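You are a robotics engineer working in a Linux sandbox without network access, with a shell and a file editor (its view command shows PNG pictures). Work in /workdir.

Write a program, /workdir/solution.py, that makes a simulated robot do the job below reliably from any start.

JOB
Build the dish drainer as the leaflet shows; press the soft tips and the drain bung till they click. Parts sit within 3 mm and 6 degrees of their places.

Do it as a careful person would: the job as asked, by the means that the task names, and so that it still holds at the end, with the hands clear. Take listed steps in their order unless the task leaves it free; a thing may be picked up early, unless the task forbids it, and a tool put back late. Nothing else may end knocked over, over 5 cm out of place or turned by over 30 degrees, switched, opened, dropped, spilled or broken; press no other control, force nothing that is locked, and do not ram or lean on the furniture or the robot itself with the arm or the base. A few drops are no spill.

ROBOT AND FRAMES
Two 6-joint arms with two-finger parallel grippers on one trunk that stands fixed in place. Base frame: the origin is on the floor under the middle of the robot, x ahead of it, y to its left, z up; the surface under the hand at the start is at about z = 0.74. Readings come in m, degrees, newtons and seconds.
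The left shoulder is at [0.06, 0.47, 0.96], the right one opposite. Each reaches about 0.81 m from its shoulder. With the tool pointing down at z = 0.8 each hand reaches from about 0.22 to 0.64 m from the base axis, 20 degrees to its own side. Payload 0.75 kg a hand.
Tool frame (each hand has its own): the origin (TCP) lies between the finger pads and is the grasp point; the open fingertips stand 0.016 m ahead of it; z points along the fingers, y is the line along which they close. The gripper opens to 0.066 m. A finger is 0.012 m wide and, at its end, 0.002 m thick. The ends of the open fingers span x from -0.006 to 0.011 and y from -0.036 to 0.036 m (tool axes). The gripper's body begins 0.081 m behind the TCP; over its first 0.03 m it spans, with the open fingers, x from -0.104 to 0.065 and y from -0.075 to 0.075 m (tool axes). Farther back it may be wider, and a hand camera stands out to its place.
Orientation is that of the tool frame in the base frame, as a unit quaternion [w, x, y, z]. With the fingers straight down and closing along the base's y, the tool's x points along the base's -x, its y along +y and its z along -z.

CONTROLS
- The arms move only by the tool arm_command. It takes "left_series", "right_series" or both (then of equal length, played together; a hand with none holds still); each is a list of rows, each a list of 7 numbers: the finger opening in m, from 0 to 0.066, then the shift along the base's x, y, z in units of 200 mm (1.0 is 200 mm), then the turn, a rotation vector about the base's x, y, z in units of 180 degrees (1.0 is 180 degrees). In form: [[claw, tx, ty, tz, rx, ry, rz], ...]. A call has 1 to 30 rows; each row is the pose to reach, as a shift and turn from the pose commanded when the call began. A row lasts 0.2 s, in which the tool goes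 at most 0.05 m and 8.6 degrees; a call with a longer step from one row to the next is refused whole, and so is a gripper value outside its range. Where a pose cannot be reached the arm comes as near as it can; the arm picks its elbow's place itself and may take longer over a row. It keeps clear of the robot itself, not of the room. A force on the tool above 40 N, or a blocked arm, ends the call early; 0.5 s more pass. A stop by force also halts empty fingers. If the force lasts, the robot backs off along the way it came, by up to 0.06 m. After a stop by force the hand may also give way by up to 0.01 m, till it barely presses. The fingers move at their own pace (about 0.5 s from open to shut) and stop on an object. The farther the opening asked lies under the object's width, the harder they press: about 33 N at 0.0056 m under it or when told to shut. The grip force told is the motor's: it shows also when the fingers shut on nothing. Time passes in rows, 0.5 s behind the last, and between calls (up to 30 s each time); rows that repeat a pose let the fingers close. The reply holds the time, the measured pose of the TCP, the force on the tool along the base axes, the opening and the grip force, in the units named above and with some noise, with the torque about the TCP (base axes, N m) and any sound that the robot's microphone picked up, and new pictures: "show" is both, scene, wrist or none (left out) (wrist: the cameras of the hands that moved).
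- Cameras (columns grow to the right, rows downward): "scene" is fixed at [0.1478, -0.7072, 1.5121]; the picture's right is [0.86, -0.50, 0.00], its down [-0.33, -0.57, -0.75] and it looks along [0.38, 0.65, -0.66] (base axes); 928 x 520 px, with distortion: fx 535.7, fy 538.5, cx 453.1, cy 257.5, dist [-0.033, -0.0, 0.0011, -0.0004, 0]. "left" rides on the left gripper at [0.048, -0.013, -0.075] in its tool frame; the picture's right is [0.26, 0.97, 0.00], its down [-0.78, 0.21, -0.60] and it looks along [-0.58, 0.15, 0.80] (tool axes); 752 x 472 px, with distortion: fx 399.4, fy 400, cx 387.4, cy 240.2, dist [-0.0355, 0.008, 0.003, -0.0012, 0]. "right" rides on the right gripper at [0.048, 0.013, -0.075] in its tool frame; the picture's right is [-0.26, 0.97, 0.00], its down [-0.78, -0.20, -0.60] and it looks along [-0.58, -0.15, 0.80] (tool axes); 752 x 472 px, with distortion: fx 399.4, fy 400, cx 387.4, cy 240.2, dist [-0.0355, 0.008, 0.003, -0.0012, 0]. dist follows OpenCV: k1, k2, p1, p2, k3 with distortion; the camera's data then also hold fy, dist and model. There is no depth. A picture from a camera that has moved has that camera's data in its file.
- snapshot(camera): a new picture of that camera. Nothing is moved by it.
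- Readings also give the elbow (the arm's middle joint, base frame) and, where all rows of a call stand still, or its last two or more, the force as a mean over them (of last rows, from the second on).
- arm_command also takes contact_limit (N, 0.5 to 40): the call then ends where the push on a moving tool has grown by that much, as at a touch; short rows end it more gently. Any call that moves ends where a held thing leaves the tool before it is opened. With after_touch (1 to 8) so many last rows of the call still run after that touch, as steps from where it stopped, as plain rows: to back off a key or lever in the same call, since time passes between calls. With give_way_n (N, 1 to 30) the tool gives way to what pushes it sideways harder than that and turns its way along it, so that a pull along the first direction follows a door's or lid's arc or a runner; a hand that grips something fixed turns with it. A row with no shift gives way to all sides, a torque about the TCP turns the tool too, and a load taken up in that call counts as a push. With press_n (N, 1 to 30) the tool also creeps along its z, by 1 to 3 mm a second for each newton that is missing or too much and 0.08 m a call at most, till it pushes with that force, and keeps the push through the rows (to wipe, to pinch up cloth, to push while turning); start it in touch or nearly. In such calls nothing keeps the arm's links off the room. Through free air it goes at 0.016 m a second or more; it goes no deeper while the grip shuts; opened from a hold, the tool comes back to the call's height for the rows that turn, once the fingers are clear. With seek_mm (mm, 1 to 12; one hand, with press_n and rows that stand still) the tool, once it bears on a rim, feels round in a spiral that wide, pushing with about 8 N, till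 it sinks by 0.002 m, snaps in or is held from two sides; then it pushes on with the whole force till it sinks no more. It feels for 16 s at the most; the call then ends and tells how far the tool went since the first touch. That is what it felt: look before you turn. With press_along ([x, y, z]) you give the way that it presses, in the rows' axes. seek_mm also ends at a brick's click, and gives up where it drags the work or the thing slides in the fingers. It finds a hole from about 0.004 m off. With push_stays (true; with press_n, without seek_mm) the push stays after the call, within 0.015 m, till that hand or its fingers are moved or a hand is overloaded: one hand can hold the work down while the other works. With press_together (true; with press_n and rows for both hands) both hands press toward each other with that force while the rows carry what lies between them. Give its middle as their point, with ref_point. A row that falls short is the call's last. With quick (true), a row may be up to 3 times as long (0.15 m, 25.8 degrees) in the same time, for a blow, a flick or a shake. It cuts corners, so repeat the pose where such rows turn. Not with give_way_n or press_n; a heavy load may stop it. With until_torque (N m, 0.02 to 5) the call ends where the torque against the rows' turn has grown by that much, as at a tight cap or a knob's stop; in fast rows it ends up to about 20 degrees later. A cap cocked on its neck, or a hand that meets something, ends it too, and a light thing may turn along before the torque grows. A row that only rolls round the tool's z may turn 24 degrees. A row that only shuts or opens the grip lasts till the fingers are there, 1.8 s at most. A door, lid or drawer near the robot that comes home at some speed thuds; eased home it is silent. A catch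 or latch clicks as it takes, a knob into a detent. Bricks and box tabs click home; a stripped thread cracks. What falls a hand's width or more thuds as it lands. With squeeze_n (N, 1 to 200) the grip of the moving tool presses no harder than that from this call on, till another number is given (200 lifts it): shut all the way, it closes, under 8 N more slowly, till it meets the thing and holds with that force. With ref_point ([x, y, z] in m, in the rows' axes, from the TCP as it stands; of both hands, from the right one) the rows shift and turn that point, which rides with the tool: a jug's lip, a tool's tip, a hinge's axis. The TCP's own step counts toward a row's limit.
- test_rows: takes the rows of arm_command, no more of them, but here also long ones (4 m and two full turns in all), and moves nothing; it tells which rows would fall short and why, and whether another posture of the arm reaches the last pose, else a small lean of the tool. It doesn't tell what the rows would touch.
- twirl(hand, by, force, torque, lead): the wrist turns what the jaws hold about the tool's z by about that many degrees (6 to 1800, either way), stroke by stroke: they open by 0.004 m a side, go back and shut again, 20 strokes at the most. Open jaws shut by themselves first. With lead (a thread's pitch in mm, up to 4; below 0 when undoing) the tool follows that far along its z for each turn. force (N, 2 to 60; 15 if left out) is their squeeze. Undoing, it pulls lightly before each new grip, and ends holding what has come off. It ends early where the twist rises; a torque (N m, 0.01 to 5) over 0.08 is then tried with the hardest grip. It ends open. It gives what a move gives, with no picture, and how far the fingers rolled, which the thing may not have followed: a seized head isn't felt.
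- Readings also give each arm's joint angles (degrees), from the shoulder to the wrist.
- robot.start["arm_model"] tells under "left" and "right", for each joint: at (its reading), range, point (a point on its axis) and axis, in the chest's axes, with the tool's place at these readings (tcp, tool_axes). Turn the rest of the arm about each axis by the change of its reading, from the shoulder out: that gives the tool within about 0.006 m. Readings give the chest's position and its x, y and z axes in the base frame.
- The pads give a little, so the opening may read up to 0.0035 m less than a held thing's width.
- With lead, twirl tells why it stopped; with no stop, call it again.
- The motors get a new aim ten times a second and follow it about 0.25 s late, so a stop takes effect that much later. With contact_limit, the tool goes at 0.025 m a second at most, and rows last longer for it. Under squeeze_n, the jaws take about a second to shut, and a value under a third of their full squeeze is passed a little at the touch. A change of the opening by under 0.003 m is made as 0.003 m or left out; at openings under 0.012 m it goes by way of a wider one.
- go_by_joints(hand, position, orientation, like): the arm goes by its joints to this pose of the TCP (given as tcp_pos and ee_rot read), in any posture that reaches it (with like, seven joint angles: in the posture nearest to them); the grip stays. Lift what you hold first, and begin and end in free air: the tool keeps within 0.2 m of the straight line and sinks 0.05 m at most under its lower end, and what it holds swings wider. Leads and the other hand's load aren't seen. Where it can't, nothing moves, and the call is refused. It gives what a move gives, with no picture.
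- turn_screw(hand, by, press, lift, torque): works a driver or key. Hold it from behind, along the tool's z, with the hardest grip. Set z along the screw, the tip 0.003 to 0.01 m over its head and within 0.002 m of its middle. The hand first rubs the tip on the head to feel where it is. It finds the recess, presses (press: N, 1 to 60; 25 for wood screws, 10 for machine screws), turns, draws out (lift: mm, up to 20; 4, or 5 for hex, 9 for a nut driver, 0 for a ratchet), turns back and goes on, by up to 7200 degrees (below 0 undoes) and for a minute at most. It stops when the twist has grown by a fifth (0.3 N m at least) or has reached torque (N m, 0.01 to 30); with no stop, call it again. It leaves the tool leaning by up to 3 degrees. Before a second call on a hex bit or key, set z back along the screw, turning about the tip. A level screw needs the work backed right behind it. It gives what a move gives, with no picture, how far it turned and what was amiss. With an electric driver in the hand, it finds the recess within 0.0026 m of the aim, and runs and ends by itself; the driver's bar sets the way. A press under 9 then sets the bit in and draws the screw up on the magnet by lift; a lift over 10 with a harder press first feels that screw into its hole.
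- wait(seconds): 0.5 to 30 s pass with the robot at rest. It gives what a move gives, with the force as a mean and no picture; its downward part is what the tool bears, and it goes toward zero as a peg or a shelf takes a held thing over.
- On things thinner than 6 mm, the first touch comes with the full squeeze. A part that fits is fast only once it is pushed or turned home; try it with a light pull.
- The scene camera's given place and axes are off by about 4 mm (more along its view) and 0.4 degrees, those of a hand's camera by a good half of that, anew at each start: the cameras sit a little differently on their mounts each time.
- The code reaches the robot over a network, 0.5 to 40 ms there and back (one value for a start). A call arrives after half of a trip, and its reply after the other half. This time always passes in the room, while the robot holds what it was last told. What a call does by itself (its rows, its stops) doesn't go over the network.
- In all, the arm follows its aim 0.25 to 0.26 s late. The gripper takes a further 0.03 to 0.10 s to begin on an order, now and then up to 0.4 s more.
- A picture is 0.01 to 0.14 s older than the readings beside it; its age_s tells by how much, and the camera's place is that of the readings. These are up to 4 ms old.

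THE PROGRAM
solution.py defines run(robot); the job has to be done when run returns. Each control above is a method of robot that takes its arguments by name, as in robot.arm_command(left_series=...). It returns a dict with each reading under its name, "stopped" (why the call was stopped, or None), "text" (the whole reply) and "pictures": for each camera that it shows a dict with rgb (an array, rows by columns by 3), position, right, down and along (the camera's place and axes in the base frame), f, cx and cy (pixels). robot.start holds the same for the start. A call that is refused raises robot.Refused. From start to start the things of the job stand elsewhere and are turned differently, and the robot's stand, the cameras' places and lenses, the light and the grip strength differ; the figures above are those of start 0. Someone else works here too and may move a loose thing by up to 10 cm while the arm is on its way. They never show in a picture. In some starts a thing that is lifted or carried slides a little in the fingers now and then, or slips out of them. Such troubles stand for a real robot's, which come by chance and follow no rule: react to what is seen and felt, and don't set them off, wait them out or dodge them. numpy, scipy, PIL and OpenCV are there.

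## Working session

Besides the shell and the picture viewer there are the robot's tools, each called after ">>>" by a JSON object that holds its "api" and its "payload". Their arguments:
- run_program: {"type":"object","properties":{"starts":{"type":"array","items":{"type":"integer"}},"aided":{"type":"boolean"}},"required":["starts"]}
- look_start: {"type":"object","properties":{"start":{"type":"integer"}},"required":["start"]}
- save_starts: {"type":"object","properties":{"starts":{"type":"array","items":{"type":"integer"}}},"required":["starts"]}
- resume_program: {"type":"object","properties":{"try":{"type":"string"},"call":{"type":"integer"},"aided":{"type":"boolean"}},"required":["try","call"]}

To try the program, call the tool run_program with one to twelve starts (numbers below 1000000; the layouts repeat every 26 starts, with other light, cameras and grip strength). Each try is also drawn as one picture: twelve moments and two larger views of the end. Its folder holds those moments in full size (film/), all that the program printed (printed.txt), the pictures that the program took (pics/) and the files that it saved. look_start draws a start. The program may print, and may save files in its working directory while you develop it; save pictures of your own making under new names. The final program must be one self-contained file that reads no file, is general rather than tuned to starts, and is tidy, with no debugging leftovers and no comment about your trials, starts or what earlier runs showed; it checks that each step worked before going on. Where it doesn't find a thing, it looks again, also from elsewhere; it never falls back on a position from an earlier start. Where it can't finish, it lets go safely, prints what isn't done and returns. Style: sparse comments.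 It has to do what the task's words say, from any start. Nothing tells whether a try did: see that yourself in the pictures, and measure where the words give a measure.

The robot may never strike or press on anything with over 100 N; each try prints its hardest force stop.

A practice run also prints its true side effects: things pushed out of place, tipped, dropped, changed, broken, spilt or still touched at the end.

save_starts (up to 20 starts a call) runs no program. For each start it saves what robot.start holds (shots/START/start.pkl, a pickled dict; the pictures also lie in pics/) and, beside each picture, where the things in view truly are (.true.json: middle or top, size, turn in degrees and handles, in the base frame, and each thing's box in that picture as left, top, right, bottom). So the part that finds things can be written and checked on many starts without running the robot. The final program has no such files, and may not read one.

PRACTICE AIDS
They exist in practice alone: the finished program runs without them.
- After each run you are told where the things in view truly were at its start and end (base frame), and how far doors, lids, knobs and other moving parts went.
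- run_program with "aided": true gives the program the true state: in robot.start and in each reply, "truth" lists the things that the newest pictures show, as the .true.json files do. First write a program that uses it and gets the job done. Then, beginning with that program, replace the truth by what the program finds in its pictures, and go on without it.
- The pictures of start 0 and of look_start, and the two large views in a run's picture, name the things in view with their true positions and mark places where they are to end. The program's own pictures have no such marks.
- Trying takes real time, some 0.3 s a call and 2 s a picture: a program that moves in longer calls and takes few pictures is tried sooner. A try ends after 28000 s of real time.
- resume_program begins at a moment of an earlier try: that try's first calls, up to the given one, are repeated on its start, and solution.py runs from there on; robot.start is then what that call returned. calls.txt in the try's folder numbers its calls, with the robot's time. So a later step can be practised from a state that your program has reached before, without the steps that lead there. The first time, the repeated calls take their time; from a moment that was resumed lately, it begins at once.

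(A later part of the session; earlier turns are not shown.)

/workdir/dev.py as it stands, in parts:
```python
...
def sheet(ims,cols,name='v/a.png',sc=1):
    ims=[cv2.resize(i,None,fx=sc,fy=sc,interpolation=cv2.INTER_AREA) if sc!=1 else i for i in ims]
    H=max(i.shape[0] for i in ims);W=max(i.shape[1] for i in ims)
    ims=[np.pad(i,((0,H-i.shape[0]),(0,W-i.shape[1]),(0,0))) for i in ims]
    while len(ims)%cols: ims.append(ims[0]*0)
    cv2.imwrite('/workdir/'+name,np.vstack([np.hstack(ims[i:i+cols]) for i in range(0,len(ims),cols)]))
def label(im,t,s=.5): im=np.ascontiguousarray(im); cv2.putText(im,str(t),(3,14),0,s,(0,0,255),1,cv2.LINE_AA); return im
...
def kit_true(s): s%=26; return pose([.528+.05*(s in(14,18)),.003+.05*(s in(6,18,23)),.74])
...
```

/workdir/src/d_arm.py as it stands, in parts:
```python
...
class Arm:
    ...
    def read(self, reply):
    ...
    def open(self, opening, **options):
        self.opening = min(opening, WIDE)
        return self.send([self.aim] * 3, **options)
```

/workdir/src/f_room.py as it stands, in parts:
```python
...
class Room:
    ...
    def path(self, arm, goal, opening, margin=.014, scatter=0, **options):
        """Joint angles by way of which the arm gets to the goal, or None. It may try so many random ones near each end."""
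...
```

>>> {"api": "run_program", "payload": {"starts": [256,257,258,259,260,261,262,263,264,265,266,267]}}

```text
start 256: the program ran to its end; ended at 1401 s after 746 calls; force stops 0; side effects: none; picture: runs/032_start256/film.png
truly, at the start (base frame, m): plate hoop middle [0.518, 0.368, 0.798], turned -90.0 degrees; plate hoop middle [0.518, 0.332, 0.798], turned -90.0 degrees; plate hoop middle [0.518, 0.296, 0.798], turned -90.0 degrees; plate hoop middle [0.518, 0.26, 0.798], turned -90.0 degrees; plate hoop middle [0.518, 0.224, 0.798], turned -90.0 degrees; plate hoop middle [0.518, 0.188, 0.798], turned -90.0 degrees; bamboo peg middle [0.533, -0.202, 0.802], turned 90.0 degrees; bamboo peg middle [0.533, -0.252, 0.802], turned 90.0 degrees; bamboo peg middle [0.533, -0.302, 0.802], turned 90.0 degrees; bamboo peg middle [0.533, -0.352, 0.802], turned 90.0 degrees; white cutlery cup middle [0.754, -0.34, 0.79], turned 52.0 degrees; teal cutlery cup middle [0.616, -0.199, 0.794], turned 178.0 degrees; orange cup divider middle [0.658, 0.293, 0.803], turned -90.0 degrees; soft peg tip middle [0.5, -0.318, 0.762], turned 106.0 degrees; soft peg tip middle [0.369, -0.388, 0.75], turned -115.0 degrees; soft peg tip middle [0.396, -0.099, 0.75], turned 163.0 degrees
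truly, at the end (base frame, m): plate hoop middle [0.507, -0.032, 0.804], turned -90.0 degrees; plate hoop middle [0.506, 0.0, 0.804], turned -90.0 degrees; plate hoop middle [0.506, 0.033, 0.804], turned -90.0 degrees; plate hoop middle [0.506, 0.064, 0.804], turned -90.0 degrees; plate hoop middle [0.507, 0.097, 0.804], turned -90.0 degrees; plate hoop middle [0.506, 0.129, 0.804], turned -90.0 degrees; bamboo peg middle [0.596, 0.072, 0.808], turned 167.0 degrees; bamboo peg middle [0.596, 0.02, 0.808], turned 165.0 degrees; bamboo peg middle [0.596, 0.124, 0.808], turned -15.0 degrees; bamboo peg middle [0.597, -0.032, 0.808], turned 57.0 degrees; white cutlery cup middle [0.58, -0.105, 0.8], turned 90.0 degrees; teal cutlery cup middle [0.51, -0.105, 0.8], turned 89.0 degrees; orange cup divider middle [0.51, -0.104, 0.813], turned 88.0 degrees; soft peg tip middle [0.596, 0.124, 0.855], turned -152.0 degrees; soft peg tip middle [0.597, -0.032, 0.855], turned -76.0 degrees; soft peg tip middle [0.596, 0.072, 0.855], turned 173.0 degrees
Trouble: the bung is not where it was
The dish drainer is built.

start 257: the program ran to its end; ended at 1426 s after 770 calls; force stops 0; side effects: none; picture: runs/032_start257/film.png
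truly, at the start (base frame, m): plate hoop middle [0.518, 0.418, 0.798], turned -90.0 degrees; plate hoop middle [0.518, 0.382, 0.798], turned -90.0 degrees; plate hoop middle [0.518, 0.346, 0.798], turned -90.0 degrees; plate hoop middle [0.518, 0.31, 0.798], turned -90.0 degrees; plate hoop middle [0.518, 0.274, 0.798], turned -90.0 degrees; plate hoop middle [0.518, 0.238, 0.798], turned -90.0 degrees; bamboo peg middle [0.533, -0.152, 0.802], turned 90.0 degrees; bamboo peg middle [0.533, -0.202, 0.802], turned 90.0 degrees; bamboo peg middle [0.533, -0.252, 0.802], turned 90.0 degrees; bamboo peg middle [0.533, -0.302, 0.802], turned 90.0 degrees; white cutlery cup middle [0.589, -0.382, 0.782], turned 9.0 degrees; teal cutlery cup middle [0.701, -0.217, 0.794], turned 171.0 degrees; orange cup divider middle [0.658, 0.343, 0.803], turned -90.0 degrees; soft peg tip middle [0.682, 0.091, 0.762], turned 10.0 degrees; soft peg tip middle [0.571, -0.147, 0.762], turned 19.0 degrees; soft peg tip middle [0.473, -0.145, 0.762], turned -61.0 degrees
truly, at the end (base frame, m): plate hoop middle [0.507, 0.017, 0.804], turned -90.0 degrees; plate hoop middle [0.507, 0.049, 0.804], turned -90.0 degrees; plate hoop middle [0.507, 0.081, 0.804], turned -90.0 degrees; plate hoop middle [0.507, 0.113, 0.804], turned -90.0 degrees; plate hoop middle [0.507, 0.145, 0.804], turned -90.0 degrees; plate hoop middle [0.507, 0.177, 0.804], turned -90.0 degrees; bamboo peg middle [0.597, 0.12, 0.808], turned -95.0 degrees; bamboo peg middle [0.597, 0.068, 0.808], turned 152.0 degrees; bamboo peg middle [0.596, 0.173, 0.808], turned -81.0 degrees; bamboo peg middle [0.597, 0.017, 0.808], turned 179.0 degrees; white cutlery cup middle [0.581, -0.056, 0.8], turned -90.0 degrees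; teal cutlery cup middle [0.512, -0.055, 0.8], turned 90.0 degrees; orange cup divider middle [0.512, -0.055, 0.813], turned 89.0 degrees; soft peg tip middle [0.597, 0.12, 0.855], turned 30.0 degrees; soft peg tip middle [0.597, 0.017, 0.855], turned 78.0 degrees; soft peg tip middle [0.596, 0.173, 0.855], turned -1.0 degrees
Trouble: the teal cup is not where it was
The dish drainer is built.

start 258: the program ran to its end; ended at 1251 s after 703 calls; force stops 0; side effects: none; picture: runs/032_start258/film.png
truly, at the start (base frame, m): plate hoop middle [0.518, 0.368, 0.798], turned -90.0 degrees; plate hoop middle [0.518, 0.332, 0.798], turned -90.0 degrees; plate hoop middle [0.518, 0.296, 0.798], turned -90.0 degrees; plate hoop middle [0.518, 0.26, 0.798], turned -90.0 degrees; plate hoop middle [0.518, 0.224, 0.798], turned -90.0 degrees; plate hoop middle [0.518, 0.188, 0.798], turned -90.0 degrees; bamboo peg middle [0.533, -0.202, 0.802], turned 90.0 degrees; bamboo peg middle [0.533, -0.252, 0.802], turned 90.0 degrees; bamboo peg middle [0.533, -0.302, 0.802], turned 90.0 degrees; bamboo peg middle [0.533, -0.352, 0.802], turned 90.0 degrees; white cutlery cup middle [0.669, -0.312, 0.794], turned 138.0 degrees; teal cutlery cup middle [0.598, -0.427, 0.788], turned 9.0 degrees; orange cup divider middle [0.658, 0.293, 0.803], turned -90.0 degrees; soft peg tip middle [0.58, -0.327, 0.762], turned 168.0 degrees; soft peg tip middle [0.462, -0.361, 0.762], turned -40.0 degrees; soft peg tip middle [0.468, -0.214, 0.762], turned 42.0 degrees
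truly, at the end (base frame, m): plate hoop middle [0.506, -0.032, 0.804], turned -90.0 degrees; plate hoop middle [0.507, 0.0, 0.804], turned -90.0 degrees; plate hoop middle [0.506, 0.032, 0.804], turned -90.0 degrees; plate hoop middle [0.506, 0.064, 0.804], turned -90.0 degrees; plate hoop middle [0.506, 0.095, 0.804], turned -90.0 degrees; plate hoop middle [0.506, 0.127, 0.804], turned -90.0 degrees; bamboo peg middle [0.597, 0.071, 0.808], turned 134.0 degrees; bamboo peg middle [0.597, 0.019, 0.808], turned 166.0 degrees; bamboo peg middle [0.596, 0.123, 0.808], turned -76.0 degrees; bamboo peg middle [0.597, -0.033, 0.808], turned 178.0 degrees; white cutlery cup middle [0.58, -0.105, 0.8], turned 180.0 degrees; teal cutlery cup middle [0.511, -0.106, 0.8], turned 89.0 degrees; orange cup divider middle [0.512, -0.106, 0.813], turned 88.0 degrees; soft peg tip middle [0.597, -0.033, 0.855], turned -117.0 degrees; soft peg tip middle [0.597, 0.071, 0.855], turned -103.0 degrees; soft peg tip middle [0.597, 0.019, 0.855], turned 117.0 degrees
The dish drainer is built.

start 259: the program ran to its end; ended at 1298 s after 709 calls; force stops 0; side effects: none; picture: runs/032_start259/film.png
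truly, at the start (base frame, m): plate hoop middle [0.518, 0.368, 0.798], turned -90.0 degrees; plate hoop middle [0.518, 0.332, 0.798], turned -90.0 degrees; plate hoop middle [0.518, 0.296, 0.798], turned -90.0 degrees; plate hoop middle [0.518, 0.26, 0.798], turned -90.0 degrees; plate hoop middle [0.518, 0.224, 0.798], turned -90.0 degrees; plate hoop middle [0.518, 0.188, 0.798], turned -90.0 degrees; bamboo peg middle [0.533, -0.202, 0.802], turned 90.0 degrees; bamboo peg middle [0.533, -0.252, 0.802], turned 90.0 degrees; bamboo peg middle [0.533, -0.302, 0.802], turned 90.0 degrees; bamboo peg middle [0.533, -0.352, 0.802], turned 90.0 degrees; white cutlery cup middle [0.603, -0.339, 0.794], turned 41.0 degrees; teal cutlery cup middle [0.693, -0.153, 0.794], turned 179.0 degrees; orange cup divider middle [0.658, 0.293, 0.803], turned -90.0 degrees; soft peg tip middle [0.5, -0.316, 0.762], turned 10.0 degrees; soft peg tip middle [0.441, -0.347, 0.762], turned 103.0 degrees; soft peg tip middle [0.428, -0.385, 0.762], turned -91.0 degrees
truly, at the end (base frame, m): plate hoop middle [0.506, -0.032, 0.804], turned -90.0 degrees; plate hoop middle [0.506, 0.0, 0.804], turned -90.0 degrees; plate hoop middle [0.506, 0.032, 0.804], turned -90.0 degrees; plate hoop middle [0.506, 0.064, 0.804], turned -90.0 degrees; plate hoop middle [0.506, 0.096, 0.804], turned -90.0 degrees; plate hoop middle [0.506, 0.128, 0.804], turned -90.0 degrees; bamboo peg middle [0.596, 0.071, 0.808], turned 150.0 degrees; bamboo peg middle [0.596, 0.019, 0.808], turned 166.0 degrees; bamboo peg middle [0.596, 0.123, 0.808], turned -75.0 degrees; bamboo peg middle [0.597, -0.033, 0.808], turned 180.0 degrees; white cutlery cup middle [0.581, -0.105, 0.8], turned 0.0 degrees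; teal cutlery cup middle [0.511, -0.105, 0.8], turned 89.0 degrees; orange cup divider middle [0.512, -0.105, 0.813], turned 89.0 degrees; soft peg tip middle [0.597, -0.033, 0.855], turned 72.0 degrees; soft peg tip middle [0.596, 0.071, 0.855], turned -125.0 degrees; soft peg tip middle [0.596, 0.019, 0.855], turned -6.0 degrees
The dish drainer is built.

start 260: the program ran to its end; ended at 1459 s after 771 calls; force stops 0; side effects: none; picture: runs/032_start260/film.png
truly, at the start (base frame, m): plate hoop middle [0.518, 0.368, 0.798], turned -90.0 degrees; plate hoop middle [0.518, 0.332, 0.798], turned -90.0 degrees; plate hoop middle [0.518, 0.296, 0.798], turned -90.0 degrees; plate hoop middle [0.518, 0.26, 0.798], turned -90.0 degrees; plate hoop middle [0.518, 0.224, 0.798], turned -90.0 degrees; plate hoop middle [0.518, 0.188, 0.798], turned -90.0 degrees; bamboo peg middle [0.533, -0.202, 0.802], turned 90.0 degrees; bamboo peg middle [0.533, -0.252, 0.802], turned 90.0 degrees; bamboo peg middle [0.533, -0.302, 0.802], turned 90.0 degrees; bamboo peg middle [0.533, -0.352, 0.802], turned 90.0 degrees; white cutlery cup middle [0.628, -0.432, 0.788], turned -73.0 degrees; teal cutlery cup middle [0.659, -0.251, 0.794], turned 108.0 degrees; orange cup divider middle [0.658, 0.293, 0.803], turned -90.0 degrees; soft peg tip middle [0.361, -0.362, 0.75], turned -105.0 degrees; soft peg tip middle [0.397, -0.266, 0.75], turned -93.0 degrees; soft peg tip middle [0.48, -0.232, 0.762], turned 151.0 degrees
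truly, at the end (base frame, m): plate hoop middle [0.506, -0.033, 0.804], turned -90.0 degrees; plate hoop middle [0.506, 0.0, 0.804], turned -90.0 degrees; plate hoop middle [0.506, 0.032, 0.804], turned -90.0 degrees; plate hoop middle [0.506, 0.064, 0.804], turned -90.0 degrees; plate hoop middle [0.506, 0.096, 0.804], turned -90.0 degrees; plate hoop middle [0.506, 0.127, 0.804], turned -90.0 degrees; bamboo peg middle [0.596, 0.071, 0.808], turned -120.0 degrees; bamboo peg middle [0.597, 0.019, 0.808], turned 168.0 degrees; bamboo peg middle [0.596, 0.123, 0.808], turned -15.0 degrees; bamboo peg middle [0.597, -0.033, 0.808], turned 44.0 degrees; white cutlery cup middle [0.581, -0.105, 0.8], turned -90.0 degrees; teal cutlery cup middle [0.511, -0.105, 0.8], turned 91.0 degrees; orange cup divider middle [0.511, -0.105, 0.813], turned 91.0 degrees; soft peg tip middle [0.596, 0.123, 0.855], turned 102.0 degrees; soft peg tip middle [0.596, 0.071, 0.855], turned 123.0 degrees; soft peg tip middle [0.597, 0.019, 0.855], turned 105.0 degrees
The dish drainer is built.

start 261: the program ran to its end; ended at 1573 s after 864 calls; force stops 0; side effects: none; picture: runs/032_start261/film.png
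truly, at the start (base frame, m): plate hoop middle [0.518, 0.368, 0.798], turned -90.0 degrees; plate hoop middle [0.518, 0.332, 0.798], turned -90.0 degrees; plate hoop middle [0.518, 0.296, 0.798], turned -90.0 degrees; plate hoop middle [0.518, 0.26, 0.798], turned -90.0 degrees; plate hoop middle [0.518, 0.224, 0.798], turned -90.0 degrees; plate hoop middle [0.518, 0.188, 0.798], turned -90.0 degrees; bamboo peg middle [0.533, -0.202, 0.802], turned 90.0 degrees; bamboo peg middle [0.533, -0.252, 0.802], turned 90.0 degrees; bamboo peg middle [0.533, -0.302, 0.802], turned 90.0 degrees; bamboo peg middle [0.533, -0.352, 0.802], turned 90.0 degrees; white cutlery cup middle [0.602, -0.207, 0.794], turned 165.0 degrees; teal cutlery cup middle [0.723, -0.378, 0.794], turned 86.0 degrees; orange cup divider middle [0.658, 0.293, 0.803], turned -90.0 degrees; soft peg tip middle [0.376, -0.312, 0.751], turned -54.0 degrees; soft peg tip middle [0.485, -0.204, 0.762], turned -37.0 degrees; soft peg tip middle [0.497, -0.395, 0.762], turned 104.0 degrees
truly, at the end (base frame, m): plate hoop middle [0.506, -0.032, 0.804], turned -90.0 degrees; plate hoop middle [0.506, 0.0, 0.804], turned -90.0 degrees; plate hoop middle [0.506, 0.032, 0.804], turned -90.0 degrees; plate hoop middle [0.506, 0.064, 0.804], turned -90.0 degrees; plate hoop middle [0.506, 0.096, 0.804], turned -90.0 degrees; plate hoop middle [0.506, 0.128, 0.804], turned -90.0 degrees; bamboo peg middle [0.596, 0.07, 0.808], turned 165.0 degrees; bamboo peg middle [0.596, 0.019, 0.808], turned 166.0 degrees; bamboo peg middle [0.596, 0.123, 0.808], turned -68.0 degrees; bamboo peg middle [0.597, -0.033, 0.808], turned 58.0 degrees; white cutlery cup middle [0.58, -0.105, 0.8], turned -90.0 degrees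; teal cutlery cup middle [0.51, -0.105, 0.8], turned 90.0 degrees; orange cup divider middle [0.51, -0.104, 0.813], turned 90.0 degrees; soft peg tip middle [0.597, -0.033, 0.855], turned 131.0 degrees; soft peg tip middle [0.596, 0.019, 0.855], turned -92.0 degrees; soft peg tip middle [0.596, 0.123, 0.855], turned -180.0 degrees
Trouble: the tip is not where it was
The dish drainer is built.

start 262: the program ran to its end; ended at 1245 s after 703 calls; force stops 0; side effects: none; picture: runs/032_start262/film.png
truly, at the start (base frame, m): plate hoop middle [0.518, 0.368, 0.798], turned -90.0 degrees; plate hoop middle [0.518, 0.332, 0.798], turned -90.0 degrees; plate hoop middle [0.518, 0.296, 0.798], turned -90.0 degrees; plate hoop middle [0.518, 0.26, 0.798], turned -90.0 degrees; plate hoop middle [0.518, 0.224, 0.798], turned -90.0 degrees; plate hoop middle [0.518, 0.188, 0.798], turned -90.0 degrees; bamboo peg middle [0.533, -0.202, 0.802], turned 90.0 degrees; bamboo peg middle [0.533, -0.252, 0.802], turned 90.0 degrees; bamboo peg middle [0.533, -0.302, 0.802], turned 90.0 degrees; bamboo peg middle [0.533, -0.352, 0.802], turned 90.0 degrees; white cutlery cup middle [0.599, -0.213, 0.794], turned 127.0 degrees; teal cutlery cup middle [0.711, -0.349, 0.794], turned 149.0 degrees; orange cup divider middle [0.658, 0.293, 0.803], turned -90.0 degrees; soft peg tip middle [0.492, -0.238, 0.762], turned -104.0 degrees; soft peg tip middle [0.396, -0.254, 0.75], turned -18.0 degrees; soft peg tip middle [0.397, -0.167, 0.75], turned -115.0 degrees
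truly, at the end (base frame, m): plate hoop middle [0.506, -0.032, 0.804], turned -90.0 degrees; plate hoop middle [0.506, 0.0, 0.804], turned -90.0 degrees; plate hoop middle [0.506, 0.032, 0.804], turned -90.0 degrees; plate hoop middle [0.506, 0.064, 0.804], turned -90.0 degrees; plate hoop middle [0.506, 0.096, 0.804], turned -90.0 degrees; plate hoop middle [0.507, 0.128, 0.804], turned -90.0 degrees; bamboo peg middle [0.596, 0.071, 0.808], turned 134.0 degrees; bamboo peg middle [0.597, 0.019, 0.808], turned 165.0 degrees; bamboo peg middle [0.596, 0.123, 0.808], turned -75.0 degrees; bamboo peg middle [0.596, -0.033, 0.808], turned 57.0 degrees; white cutlery cup middle [0.581, -0.104, 0.8], turned 90.0 degrees; teal cutlery cup middle [0.51, -0.106, 0.8], turned 90.0 degrees; orange cup divider middle [0.51, -0.106, 0.813], turned 90.0 degrees; soft peg tip middle [0.596, -0.033, 0.855], turned -73.0 degrees; soft peg tip middle [0.597, 0.019, 0.855], turned 19.0 degrees; soft peg tip middle [0.596, 0.071, 0.855], turned 4.0 degrees
The dish drainer is built.

start 263: the program ran to its end; ended at 1241 s after 720 calls; force stops 0; side effects: none; picture: runs/032_start263/film.png
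truly, at the start (base frame, m): plate hoop middle [0.518, 0.368, 0.798], turned -90.0 degrees; plate hoop middle [0.518, 0.332, 0.798], turned -90.0 degrees; plate hoop middle [0.518, 0.296, 0.798], turned -90.0 degrees; plate hoop middle [0.518, 0.26, 0.798], turned -90.0 degrees; plate hoop middle [0.518, 0.224, 0.798], turned -90.0 degrees; plate hoop middle [0.518, 0.188, 0.798], turned -90.0 degrees; bamboo peg middle [0.533, -0.202, 0.802], turned 90.0 degrees; bamboo peg middle [0.533, -0.252, 0.802], turned 90.0 degrees; bamboo peg middle [0.533, -0.302, 0.802], turned 90.0 degrees; bamboo peg middle [0.533, -0.352, 0.802], turned 90.0 degrees; white cutlery cup middle [0.719, -0.273, 0.794], turned 73.0 degrees; teal cutlery cup middle [0.71, -0.355, 0.794], turned -142.0 degrees; orange cup divider middle [0.658, 0.293, 0.803], turned -90.0 degrees; soft peg tip middle [0.588, -0.382, 0.762], turned 25.0 degrees; soft peg tip middle [0.396, 0.0, 0.75], turned -25.0 degrees; soft peg tip middle [0.502, -0.216, 0.762], turned 87.0 degrees
truly, at the end (base frame, m): plate hoop middle [0.506, -0.032, 0.804], turned -90.0 degrees; plate hoop middle [0.507, 0.0, 0.804], turned -90.0 degrees; plate hoop middle [0.506, 0.032, 0.804], turned -90.0 degrees; plate hoop middle [0.506, 0.064, 0.804], turned -90.0 degrees; plate hoop middle [0.506, 0.096, 0.804], turned -90.0 degrees; plate hoop middle [0.506, 0.128, 0.804], turned -90.0 degrees; bamboo peg middle [0.596, 0.071, 0.808], turned 152.0 degrees; bamboo peg middle [0.596, 0.019, 0.808], turned 166.0 degrees; bamboo peg middle [0.596, 0.123, 0.808], turned -74.0 degrees; bamboo peg middle [0.596, -0.033, 0.808], turned 59.0 degrees; white cutlery cup middle [0.581, -0.105, 0.8], turned -179.0 degrees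; teal cutlery cup middle [0.51, -0.104, 0.8], turned 90.0 degrees; orange cup divider middle [0.51, -0.104, 0.813], turned 90.0 degrees; soft peg tip middle [0.596, 0.019, 0.855], turned 108.0 degrees; soft peg tip middle [0.596, 0.071, 0.855], turned 27.0 degrees; soft peg tip middle [0.596, 0.123, 0.855], turned -180.0 degrees
The dish drainer is built.

start 264: the program ran to its end; ended at 1284 s after 722 calls; force stops 0; side effects: none; picture: runs/032_start264/film.png
truly, at the start (base frame, m): plate hoop middle [0.518, 0.368, 0.798], turned -90.0 degrees; plate hoop middle [0.518, 0.332, 0.798], turned -90.0 degrees; plate hoop middle [0.518, 0.296, 0.798], turned -90.0 degrees; plate hoop middle [0.518, 0.26, 0.798], turned -90.0 degrees; plate hoop middle [0.518, 0.224, 0.798], turned -90.0 degrees; plate hoop middle [0.518, 0.188, 0.798], turned -90.0 degrees; bamboo peg middle [0.533, -0.202, 0.802], turned 90.0 degrees; bamboo peg middle [0.533, -0.252, 0.802], turned 90.0 degrees; bamboo peg middle [0.533, -0.302, 0.802], turned 90.0 degrees; bamboo peg middle [0.533, -0.352, 0.802], turned 90.0 degrees; white cutlery cup middle [0.763, -0.246, 0.782], turned 11.0 degrees; teal cutlery cup middle [0.695, -0.369, 0.794], turned 103.0 degrees; orange cup divider middle [0.658, 0.293, 0.803], turned -90.0 degrees; soft peg tip middle [0.413, -0.278, 0.762], turned 3.0 degrees; soft peg tip middle [0.386, -0.32, 0.749], turned 70.0 degrees; soft peg tip middle [0.394, -0.211, 0.75], turned -50.0 degrees
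truly, at the end (base frame, m): plate hoop middle [0.506, -0.031, 0.804], turned -90.0 degrees; plate hoop middle [0.506, 0.001, 0.804], turned -90.0 degrees; plate hoop middle [0.506, 0.032, 0.804], turned -90.0 degrees; plate hoop middle [0.506, 0.065, 0.804], turned -90.0 degrees; plate hoop middle [0.506, 0.096, 0.804], turned -90.0 degrees; plate hoop middle [0.507, 0.127, 0.804], turned -90.0 degrees; bamboo peg middle [0.596, 0.071, 0.808], turned 151.0 degrees; bamboo peg middle [0.596, 0.02, 0.808], turned 166.0 degrees; bamboo peg middle [0.596, 0.123, 0.808], turned -14.0 degrees; bamboo peg middle [0.596, -0.033, 0.808], turned -180.0 degrees; white cutlery cup middle [0.581, -0.104, 0.8], turned 90.0 degrees; teal cutlery cup middle [0.511, -0.104, 0.8], turned 89.0 degrees; orange cup divider middle [0.511, -0.104, 0.813], turned 89.0 degrees; soft peg tip middle [0.596, 0.02, 0.855], turned 54.0 degrees; soft peg tip middle [0.596, 0.123, 0.855], turned -137.0 degrees; soft peg tip middle [0.596, 0.071, 0.855], turned 91.0 degrees
The dish drainer is built.

start 265: the program ran to its end; ended at 1317 s after 716 calls; force stops 0; side effects: none; picture: runs/032_start265/film.png
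truly, at the start (base frame, m): plate hoop middle [0.518, 0.368, 0.798], turned -90.0 degrees; plate hoop middle [0.518, 0.332, 0.798], turned -90.0 degrees; plate hoop middle [0.518, 0.296, 0.798], turned -90.0 degrees; plate hoop middle [0.518, 0.26, 0.798], turned -90.0 degrees; plate hoop middle [0.518, 0.224, 0.798], turned -90.0 degrees; plate hoop middle [0.518, 0.188, 0.798], turned -90.0 degrees; bamboo peg middle [0.533, -0.202, 0.802], turned 90.0 degrees; bamboo peg middle [0.533, -0.252, 0.802], turned 90.0 degrees; bamboo peg middle [0.533, -0.302, 0.802], turned 90.0 degrees; bamboo peg middle [0.533, -0.352, 0.802], turned 90.0 degrees; white cutlery cup middle [0.652, -0.196, 0.794], turned -84.0 degrees; teal cutlery cup middle [0.686, -0.286, 0.794], turned 146.0 degrees; orange cup divider middle [0.658, 0.293, 0.803], turned -90.0 degrees; soft peg tip middle [0.582, -0.244, 0.762], turned -151.0 degrees; soft peg tip middle [0.446, -0.454, 0.749], turned 39.0 degrees; soft peg tip middle [0.382, -0.136, 0.75], turned 104.0 degrees
truly, at the end (base frame, m): plate hoop middle [0.506, -0.032, 0.804], turned -90.0 degrees; plate hoop middle [0.506, 0.0, 0.804], turned -90.0 degrees; plate hoop middle [0.506, 0.032, 0.804], turned -90.0 degrees; plate hoop middle [0.506, 0.064, 0.804], turned -90.0 degrees; plate hoop middle [0.506, 0.096, 0.804], turned -90.0 degrees; plate hoop middle [0.506, 0.129, 0.804], turned -90.0 degrees; bamboo peg middle [0.596, 0.072, 0.808], turned 180.0 degrees; bamboo peg middle [0.596, 0.02, 0.808], turned 165.0 degrees; bamboo peg middle [0.596, 0.123, 0.808], turned -44.0 degrees; bamboo peg middle [0.596, -0.033, 0.808], turned 60.0 degrees; white cutlery cup middle [0.581, -0.104, 0.8], turned 0.0 degrees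; teal cutlery cup middle [0.51, -0.105, 0.8], turned 88.0 degrees; orange cup divider middle [0.511, -0.105, 0.813], turned 88.0 degrees; soft peg tip middle [0.596, -0.033, 0.855], turned -78.0 degrees; soft peg tip middle [0.596, 0.072, 0.855], turned 30.0 degrees; soft peg tip middle [0.596, 0.123, 0.855], turned -135.0 degrees
The dish drainer is built.

start 266: the program ran to its end; ended at 1457 s after 808 calls; force stops 0; side effects: none; picture: runs/032_start266/film.png
truly, at the start (base frame, m): plate hoop middle [0.518, 0.418, 0.798], turned -90.0 degrees; plate hoop middle [0.518, 0.382, 0.798], turned -90.0 degrees; plate hoop middle [0.518, 0.346, 0.798], turned -90.0 degrees; plate hoop middle [0.518, 0.31, 0.798], turned -90.0 degrees; plate hoop middle [0.518, 0.274, 0.798], turned -90.0 degrees; plate hoop middle [0.518, 0.238, 0.798], turned -90.0 degrees; bamboo peg middle [0.533, -0.152, 0.802], turned 90.0 degrees; bamboo peg middle [0.533, -0.202, 0.802], turned 90.0 degrees; bamboo peg middle [0.533, -0.252, 0.802], turned 90.0 degrees; bamboo peg middle [0.533, -0.302, 0.802], turned 90.0 degrees; white cutlery cup middle [0.665, -0.152, 0.794], turned -143.0 degrees; teal cutlery cup middle [0.725, -0.236, 0.794], turned 166.0 degrees; orange cup divider middle [0.658, 0.343, 0.803], turned -90.0 degrees; soft peg tip middle [0.477, -0.28, 0.762], turned -180.0 degrees; soft peg tip middle [0.571, -0.3, 0.762], turned 171.0 degrees; soft peg tip middle [0.446, -0.187, 0.762], turned -22.0 degrees
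truly, at the end (base frame, m): plate hoop middle [0.507, 0.017, 0.804], turned -90.0 degrees; plate hoop middle [0.506, 0.05, 0.804], turned -90.0 degrees; plate hoop middle [0.506, 0.082, 0.804], turned -90.0 degrees; plate hoop middle [0.506, 0.114, 0.804], turned -90.0 degrees; plate hoop middle [0.506, 0.145, 0.804], turned -90.0 degrees; plate hoop middle [0.506, 0.178, 0.804], turned -90.0 degrees; bamboo peg middle [0.596, 0.121, 0.808], turned -119.0 degrees; bamboo peg middle [0.596, 0.069, 0.808], turned 164.0 degrees; bamboo peg middle [0.596, 0.173, 0.808], turned -68.0 degrees; bamboo peg middle [0.597, 0.017, 0.808], turned 179.0 degrees; white cutlery cup middle [0.58, -0.056, 0.8], turned 180.0 degrees; teal cutlery cup middle [0.511, -0.056, 0.8], turned 89.0 degrees; orange cup divider middle [0.512, -0.056, 0.813], turned -91.0 degrees; soft peg tip middle [0.596, 0.121, 0.855], turned -98.0 degrees; soft peg tip middle [0.597, 0.017, 0.855], turned 124.0 degrees; soft peg tip middle [0.596, 0.069, 0.855], turned 46.0 degrees
The dish drainer is built.

start 267: the program ran to its end; ended at 1421 s after 759 calls; force stops 0; side effects: none; picture: runs/032_start267/film.png
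truly, at the start (base frame, m): plate hoop middle [0.518, 0.368, 0.798], turned -90.0 degrees; plate hoop middle [0.518, 0.332, 0.798], turned -90.0 degrees; plate hoop middle [0.518, 0.296, 0.798], turned -90.0 degrees; plate hoop middle [0.518, 0.26, 0.798], turned -90.0 degrees; plate hoop middle [0.518, 0.224, 0.798], turned -90.0 degrees; plate hoop middle [0.518, 0.188, 0.798], turned -90.0 degrees; bamboo peg middle [0.533, -0.202, 0.802], turned 90.0 degrees; bamboo peg middle [0.533, -0.252, 0.802], turned 90.0 degrees; bamboo peg middle [0.533, -0.302, 0.802], turned 90.0 degrees; bamboo peg middle [0.533, -0.352, 0.802], turned 90.0 degrees; white cutlery cup middle [0.691, -0.075, 0.794], turned -47.0 degrees; teal cutlery cup middle [0.752, -0.338, 0.79], turned 58.0 degrees; orange cup divider middle [0.658, 0.293, 0.803], turned -90.0 degrees; soft peg tip middle [0.571, -0.355, 0.762], turned -128.0 degrees; soft peg tip middle [0.578, -0.455, 0.75], turned 18.0 degrees; soft peg tip middle [0.409, -0.253, 0.762], turned -132.0 degrees
truly, at the end (base frame, m): plate hoop middle [0.507, -0.031, 0.804], turned -90.0 degrees; plate hoop middle [0.506, 0.001, 0.804], turned -90.0 degrees; plate hoop middle [0.507, 0.033, 0.804], turned -90.0 degrees; plate hoop middle [0.507, 0.064, 0.804], turned -90.0 degrees; plate hoop middle [0.506, 0.097, 0.804], turned -90.0 degrees; plate hoop middle [0.506, 0.129, 0.804], turned -90.0 degrees; bamboo peg middle [0.597, 0.072, 0.808], turned -98.0 degrees; bamboo peg middle [0.597, 0.02, 0.808], turned 166.0 degrees; bamboo peg middle [0.597, 0.123, 0.808], turned -15.0 degrees; bamboo peg middle [0.596, -0.032, 0.808], turned 59.0 degrees; white cutlery cup middle [0.581, -0.104, 0.8], turned 0.0 degrees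; teal cutlery cup middle [0.511, -0.104, 0.8], turned 89.0 degrees; orange cup divider middle [0.512, -0.104, 0.813], turned 88.0 degrees; soft peg tip middle [0.597, 0.02, 0.855], turned -134.0 degrees; soft peg tip middle [0.596, -0.032, 0.855], turned 135.0 degrees; soft peg tip middle [0.597, 0.123, 0.855], turned -180.0 degrees
The dish drainer is built.
```

```bash
cd /workdir && md5sum solution.py && ls runs/032_start256 && tail -12 runs/032_start256/calls.txt | cut -c1-200; for d in runs/032_start*; do echo $d snaps $(grep -ci "snap\b" $d/calls.txt) thuds $(grep -ci "thud" $d/calls.txt) pops $(grep -ci "pop" $d/calls.txt); done; ls runs/032_start256/pics | sort -n | tail -12
```

```text
f9e40e6a548166282a01753c3bd7bd17  solution.py
calls.txt
film
film.png
pics
printed.txt
solution.py
735 1357.8 s arm_command
736 1361.6 s arm_command
737 1366.4 s arm_command
738 1371.4 s arm_command
739 1373.4 s arm_command
740 1377.6 s arm_command
741 1381.8 s arm_command
742 1385.9 s arm_command
743 1392.5 s arm_command
744 1393.5 s arm_command
745 1400.0 s arm_command
746 1401.2 s arm_command
runs/032_start256 snaps 0 thuds 0 pops 0
runs/032_start257 snaps 0 thuds 0 pops 0
runs/032_start258 snaps 0 thuds 0 pops 0
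runs/032_start259 snaps 0 thuds 0 pops 0
runs/032_start260 snaps 0 thuds 0 pops 0
runs/032_start261 snaps 0 thuds 0 pops 0
runs/032_start262 snaps 0 thuds 0 pops 0
runs/032_start263 snaps 0 thuds 0 pops 0
runs/032_start264 snaps 0 thuds 0 pops 0
runs/032_start265 snaps 0 thuds 0 pops 0
runs/032_start266 snaps 0 thuds 0 pops 0
runs/032_start267 snaps 0 thuds 0 pops 0
796_left.json
796_left.png
798_left.json
798_left.png
801_right.json
801_right.png
802_right.json
802_right.png
804_left.json
804_left.png
806_left.json
806_left.png
```

```bash
cd /workdir && ls runs/032_start256/pics/*.png | wc -l; ls runs/032_start256/film; cat > t10.py <<'EOF'
exec(open('dev.py').read())
ims=[]
for d in sorted(glob.glob('runs/032_start*')):
    s=int(d.split('start')[1]); K=kit_true(s)
    fs=sorted(glob.glob(d+'/pics/*.png'),key=lambda f:int(os.path.basename(f).split('_')[0]))
    print(s,[os.path.basename(f)[:-4] for f in fs[-6:]])
    for f in fs[-4:]:
        ims.append(label(cv2.convertScaleAbs(cv2.imread(f),alpha=1.25),f'{s} {os.path.basename(f)[:-4]}',.8))
sheet(ims[:24],4,'v/a.png',.55); sheet(ims[24:],4,'v/b.png',.55)
EOF
python3 t10.py
```

```text
201
00_0s.png
01_45s.png
02_81s.png
03_137s.png
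04_225s.png
05_315s.png
06_486s.png
07_637s.png
08_792s.png
09_977s.png
10_1144s.png
11_1401s.png
256 ['796_left', '798_left', '801_right', '802_right', '804_left', '806_left']
257 ['815_left', '817_right', '818_left', '820_left', '823_right', '824_right']
258 ['748_left', '749_right', '750_left', '752_left', '755_right', '756_right']
259 ['753_left', '754_right', '755_left', '757_left', '760_right', '761_right']
260 ['818_left', '819_right', '820_left', '822_left', '825_right', '826_right']
261 ['915_left', '916_right', '917_left', '920_left', '923_right', '924_right']
262 ['751_left', '752_right', '753_left', '755_left', '758_right', '759_right']
263 ['769_left', '770_right', '771_left', '773_left', '776_right', '777_right']
264 ['770_left', '771_right', '772_left', '774_left', '778_right', '779_right']
265 ['763_left', '764_right', '765_left', '767_left', '770_right', '771_right']
266 ['859_right', '860_left', '862_left', '863_left', '865_right', '866_right']
267 ['808_left', '809_right', '810_left', '812_left', '815_right', '816_right']
```

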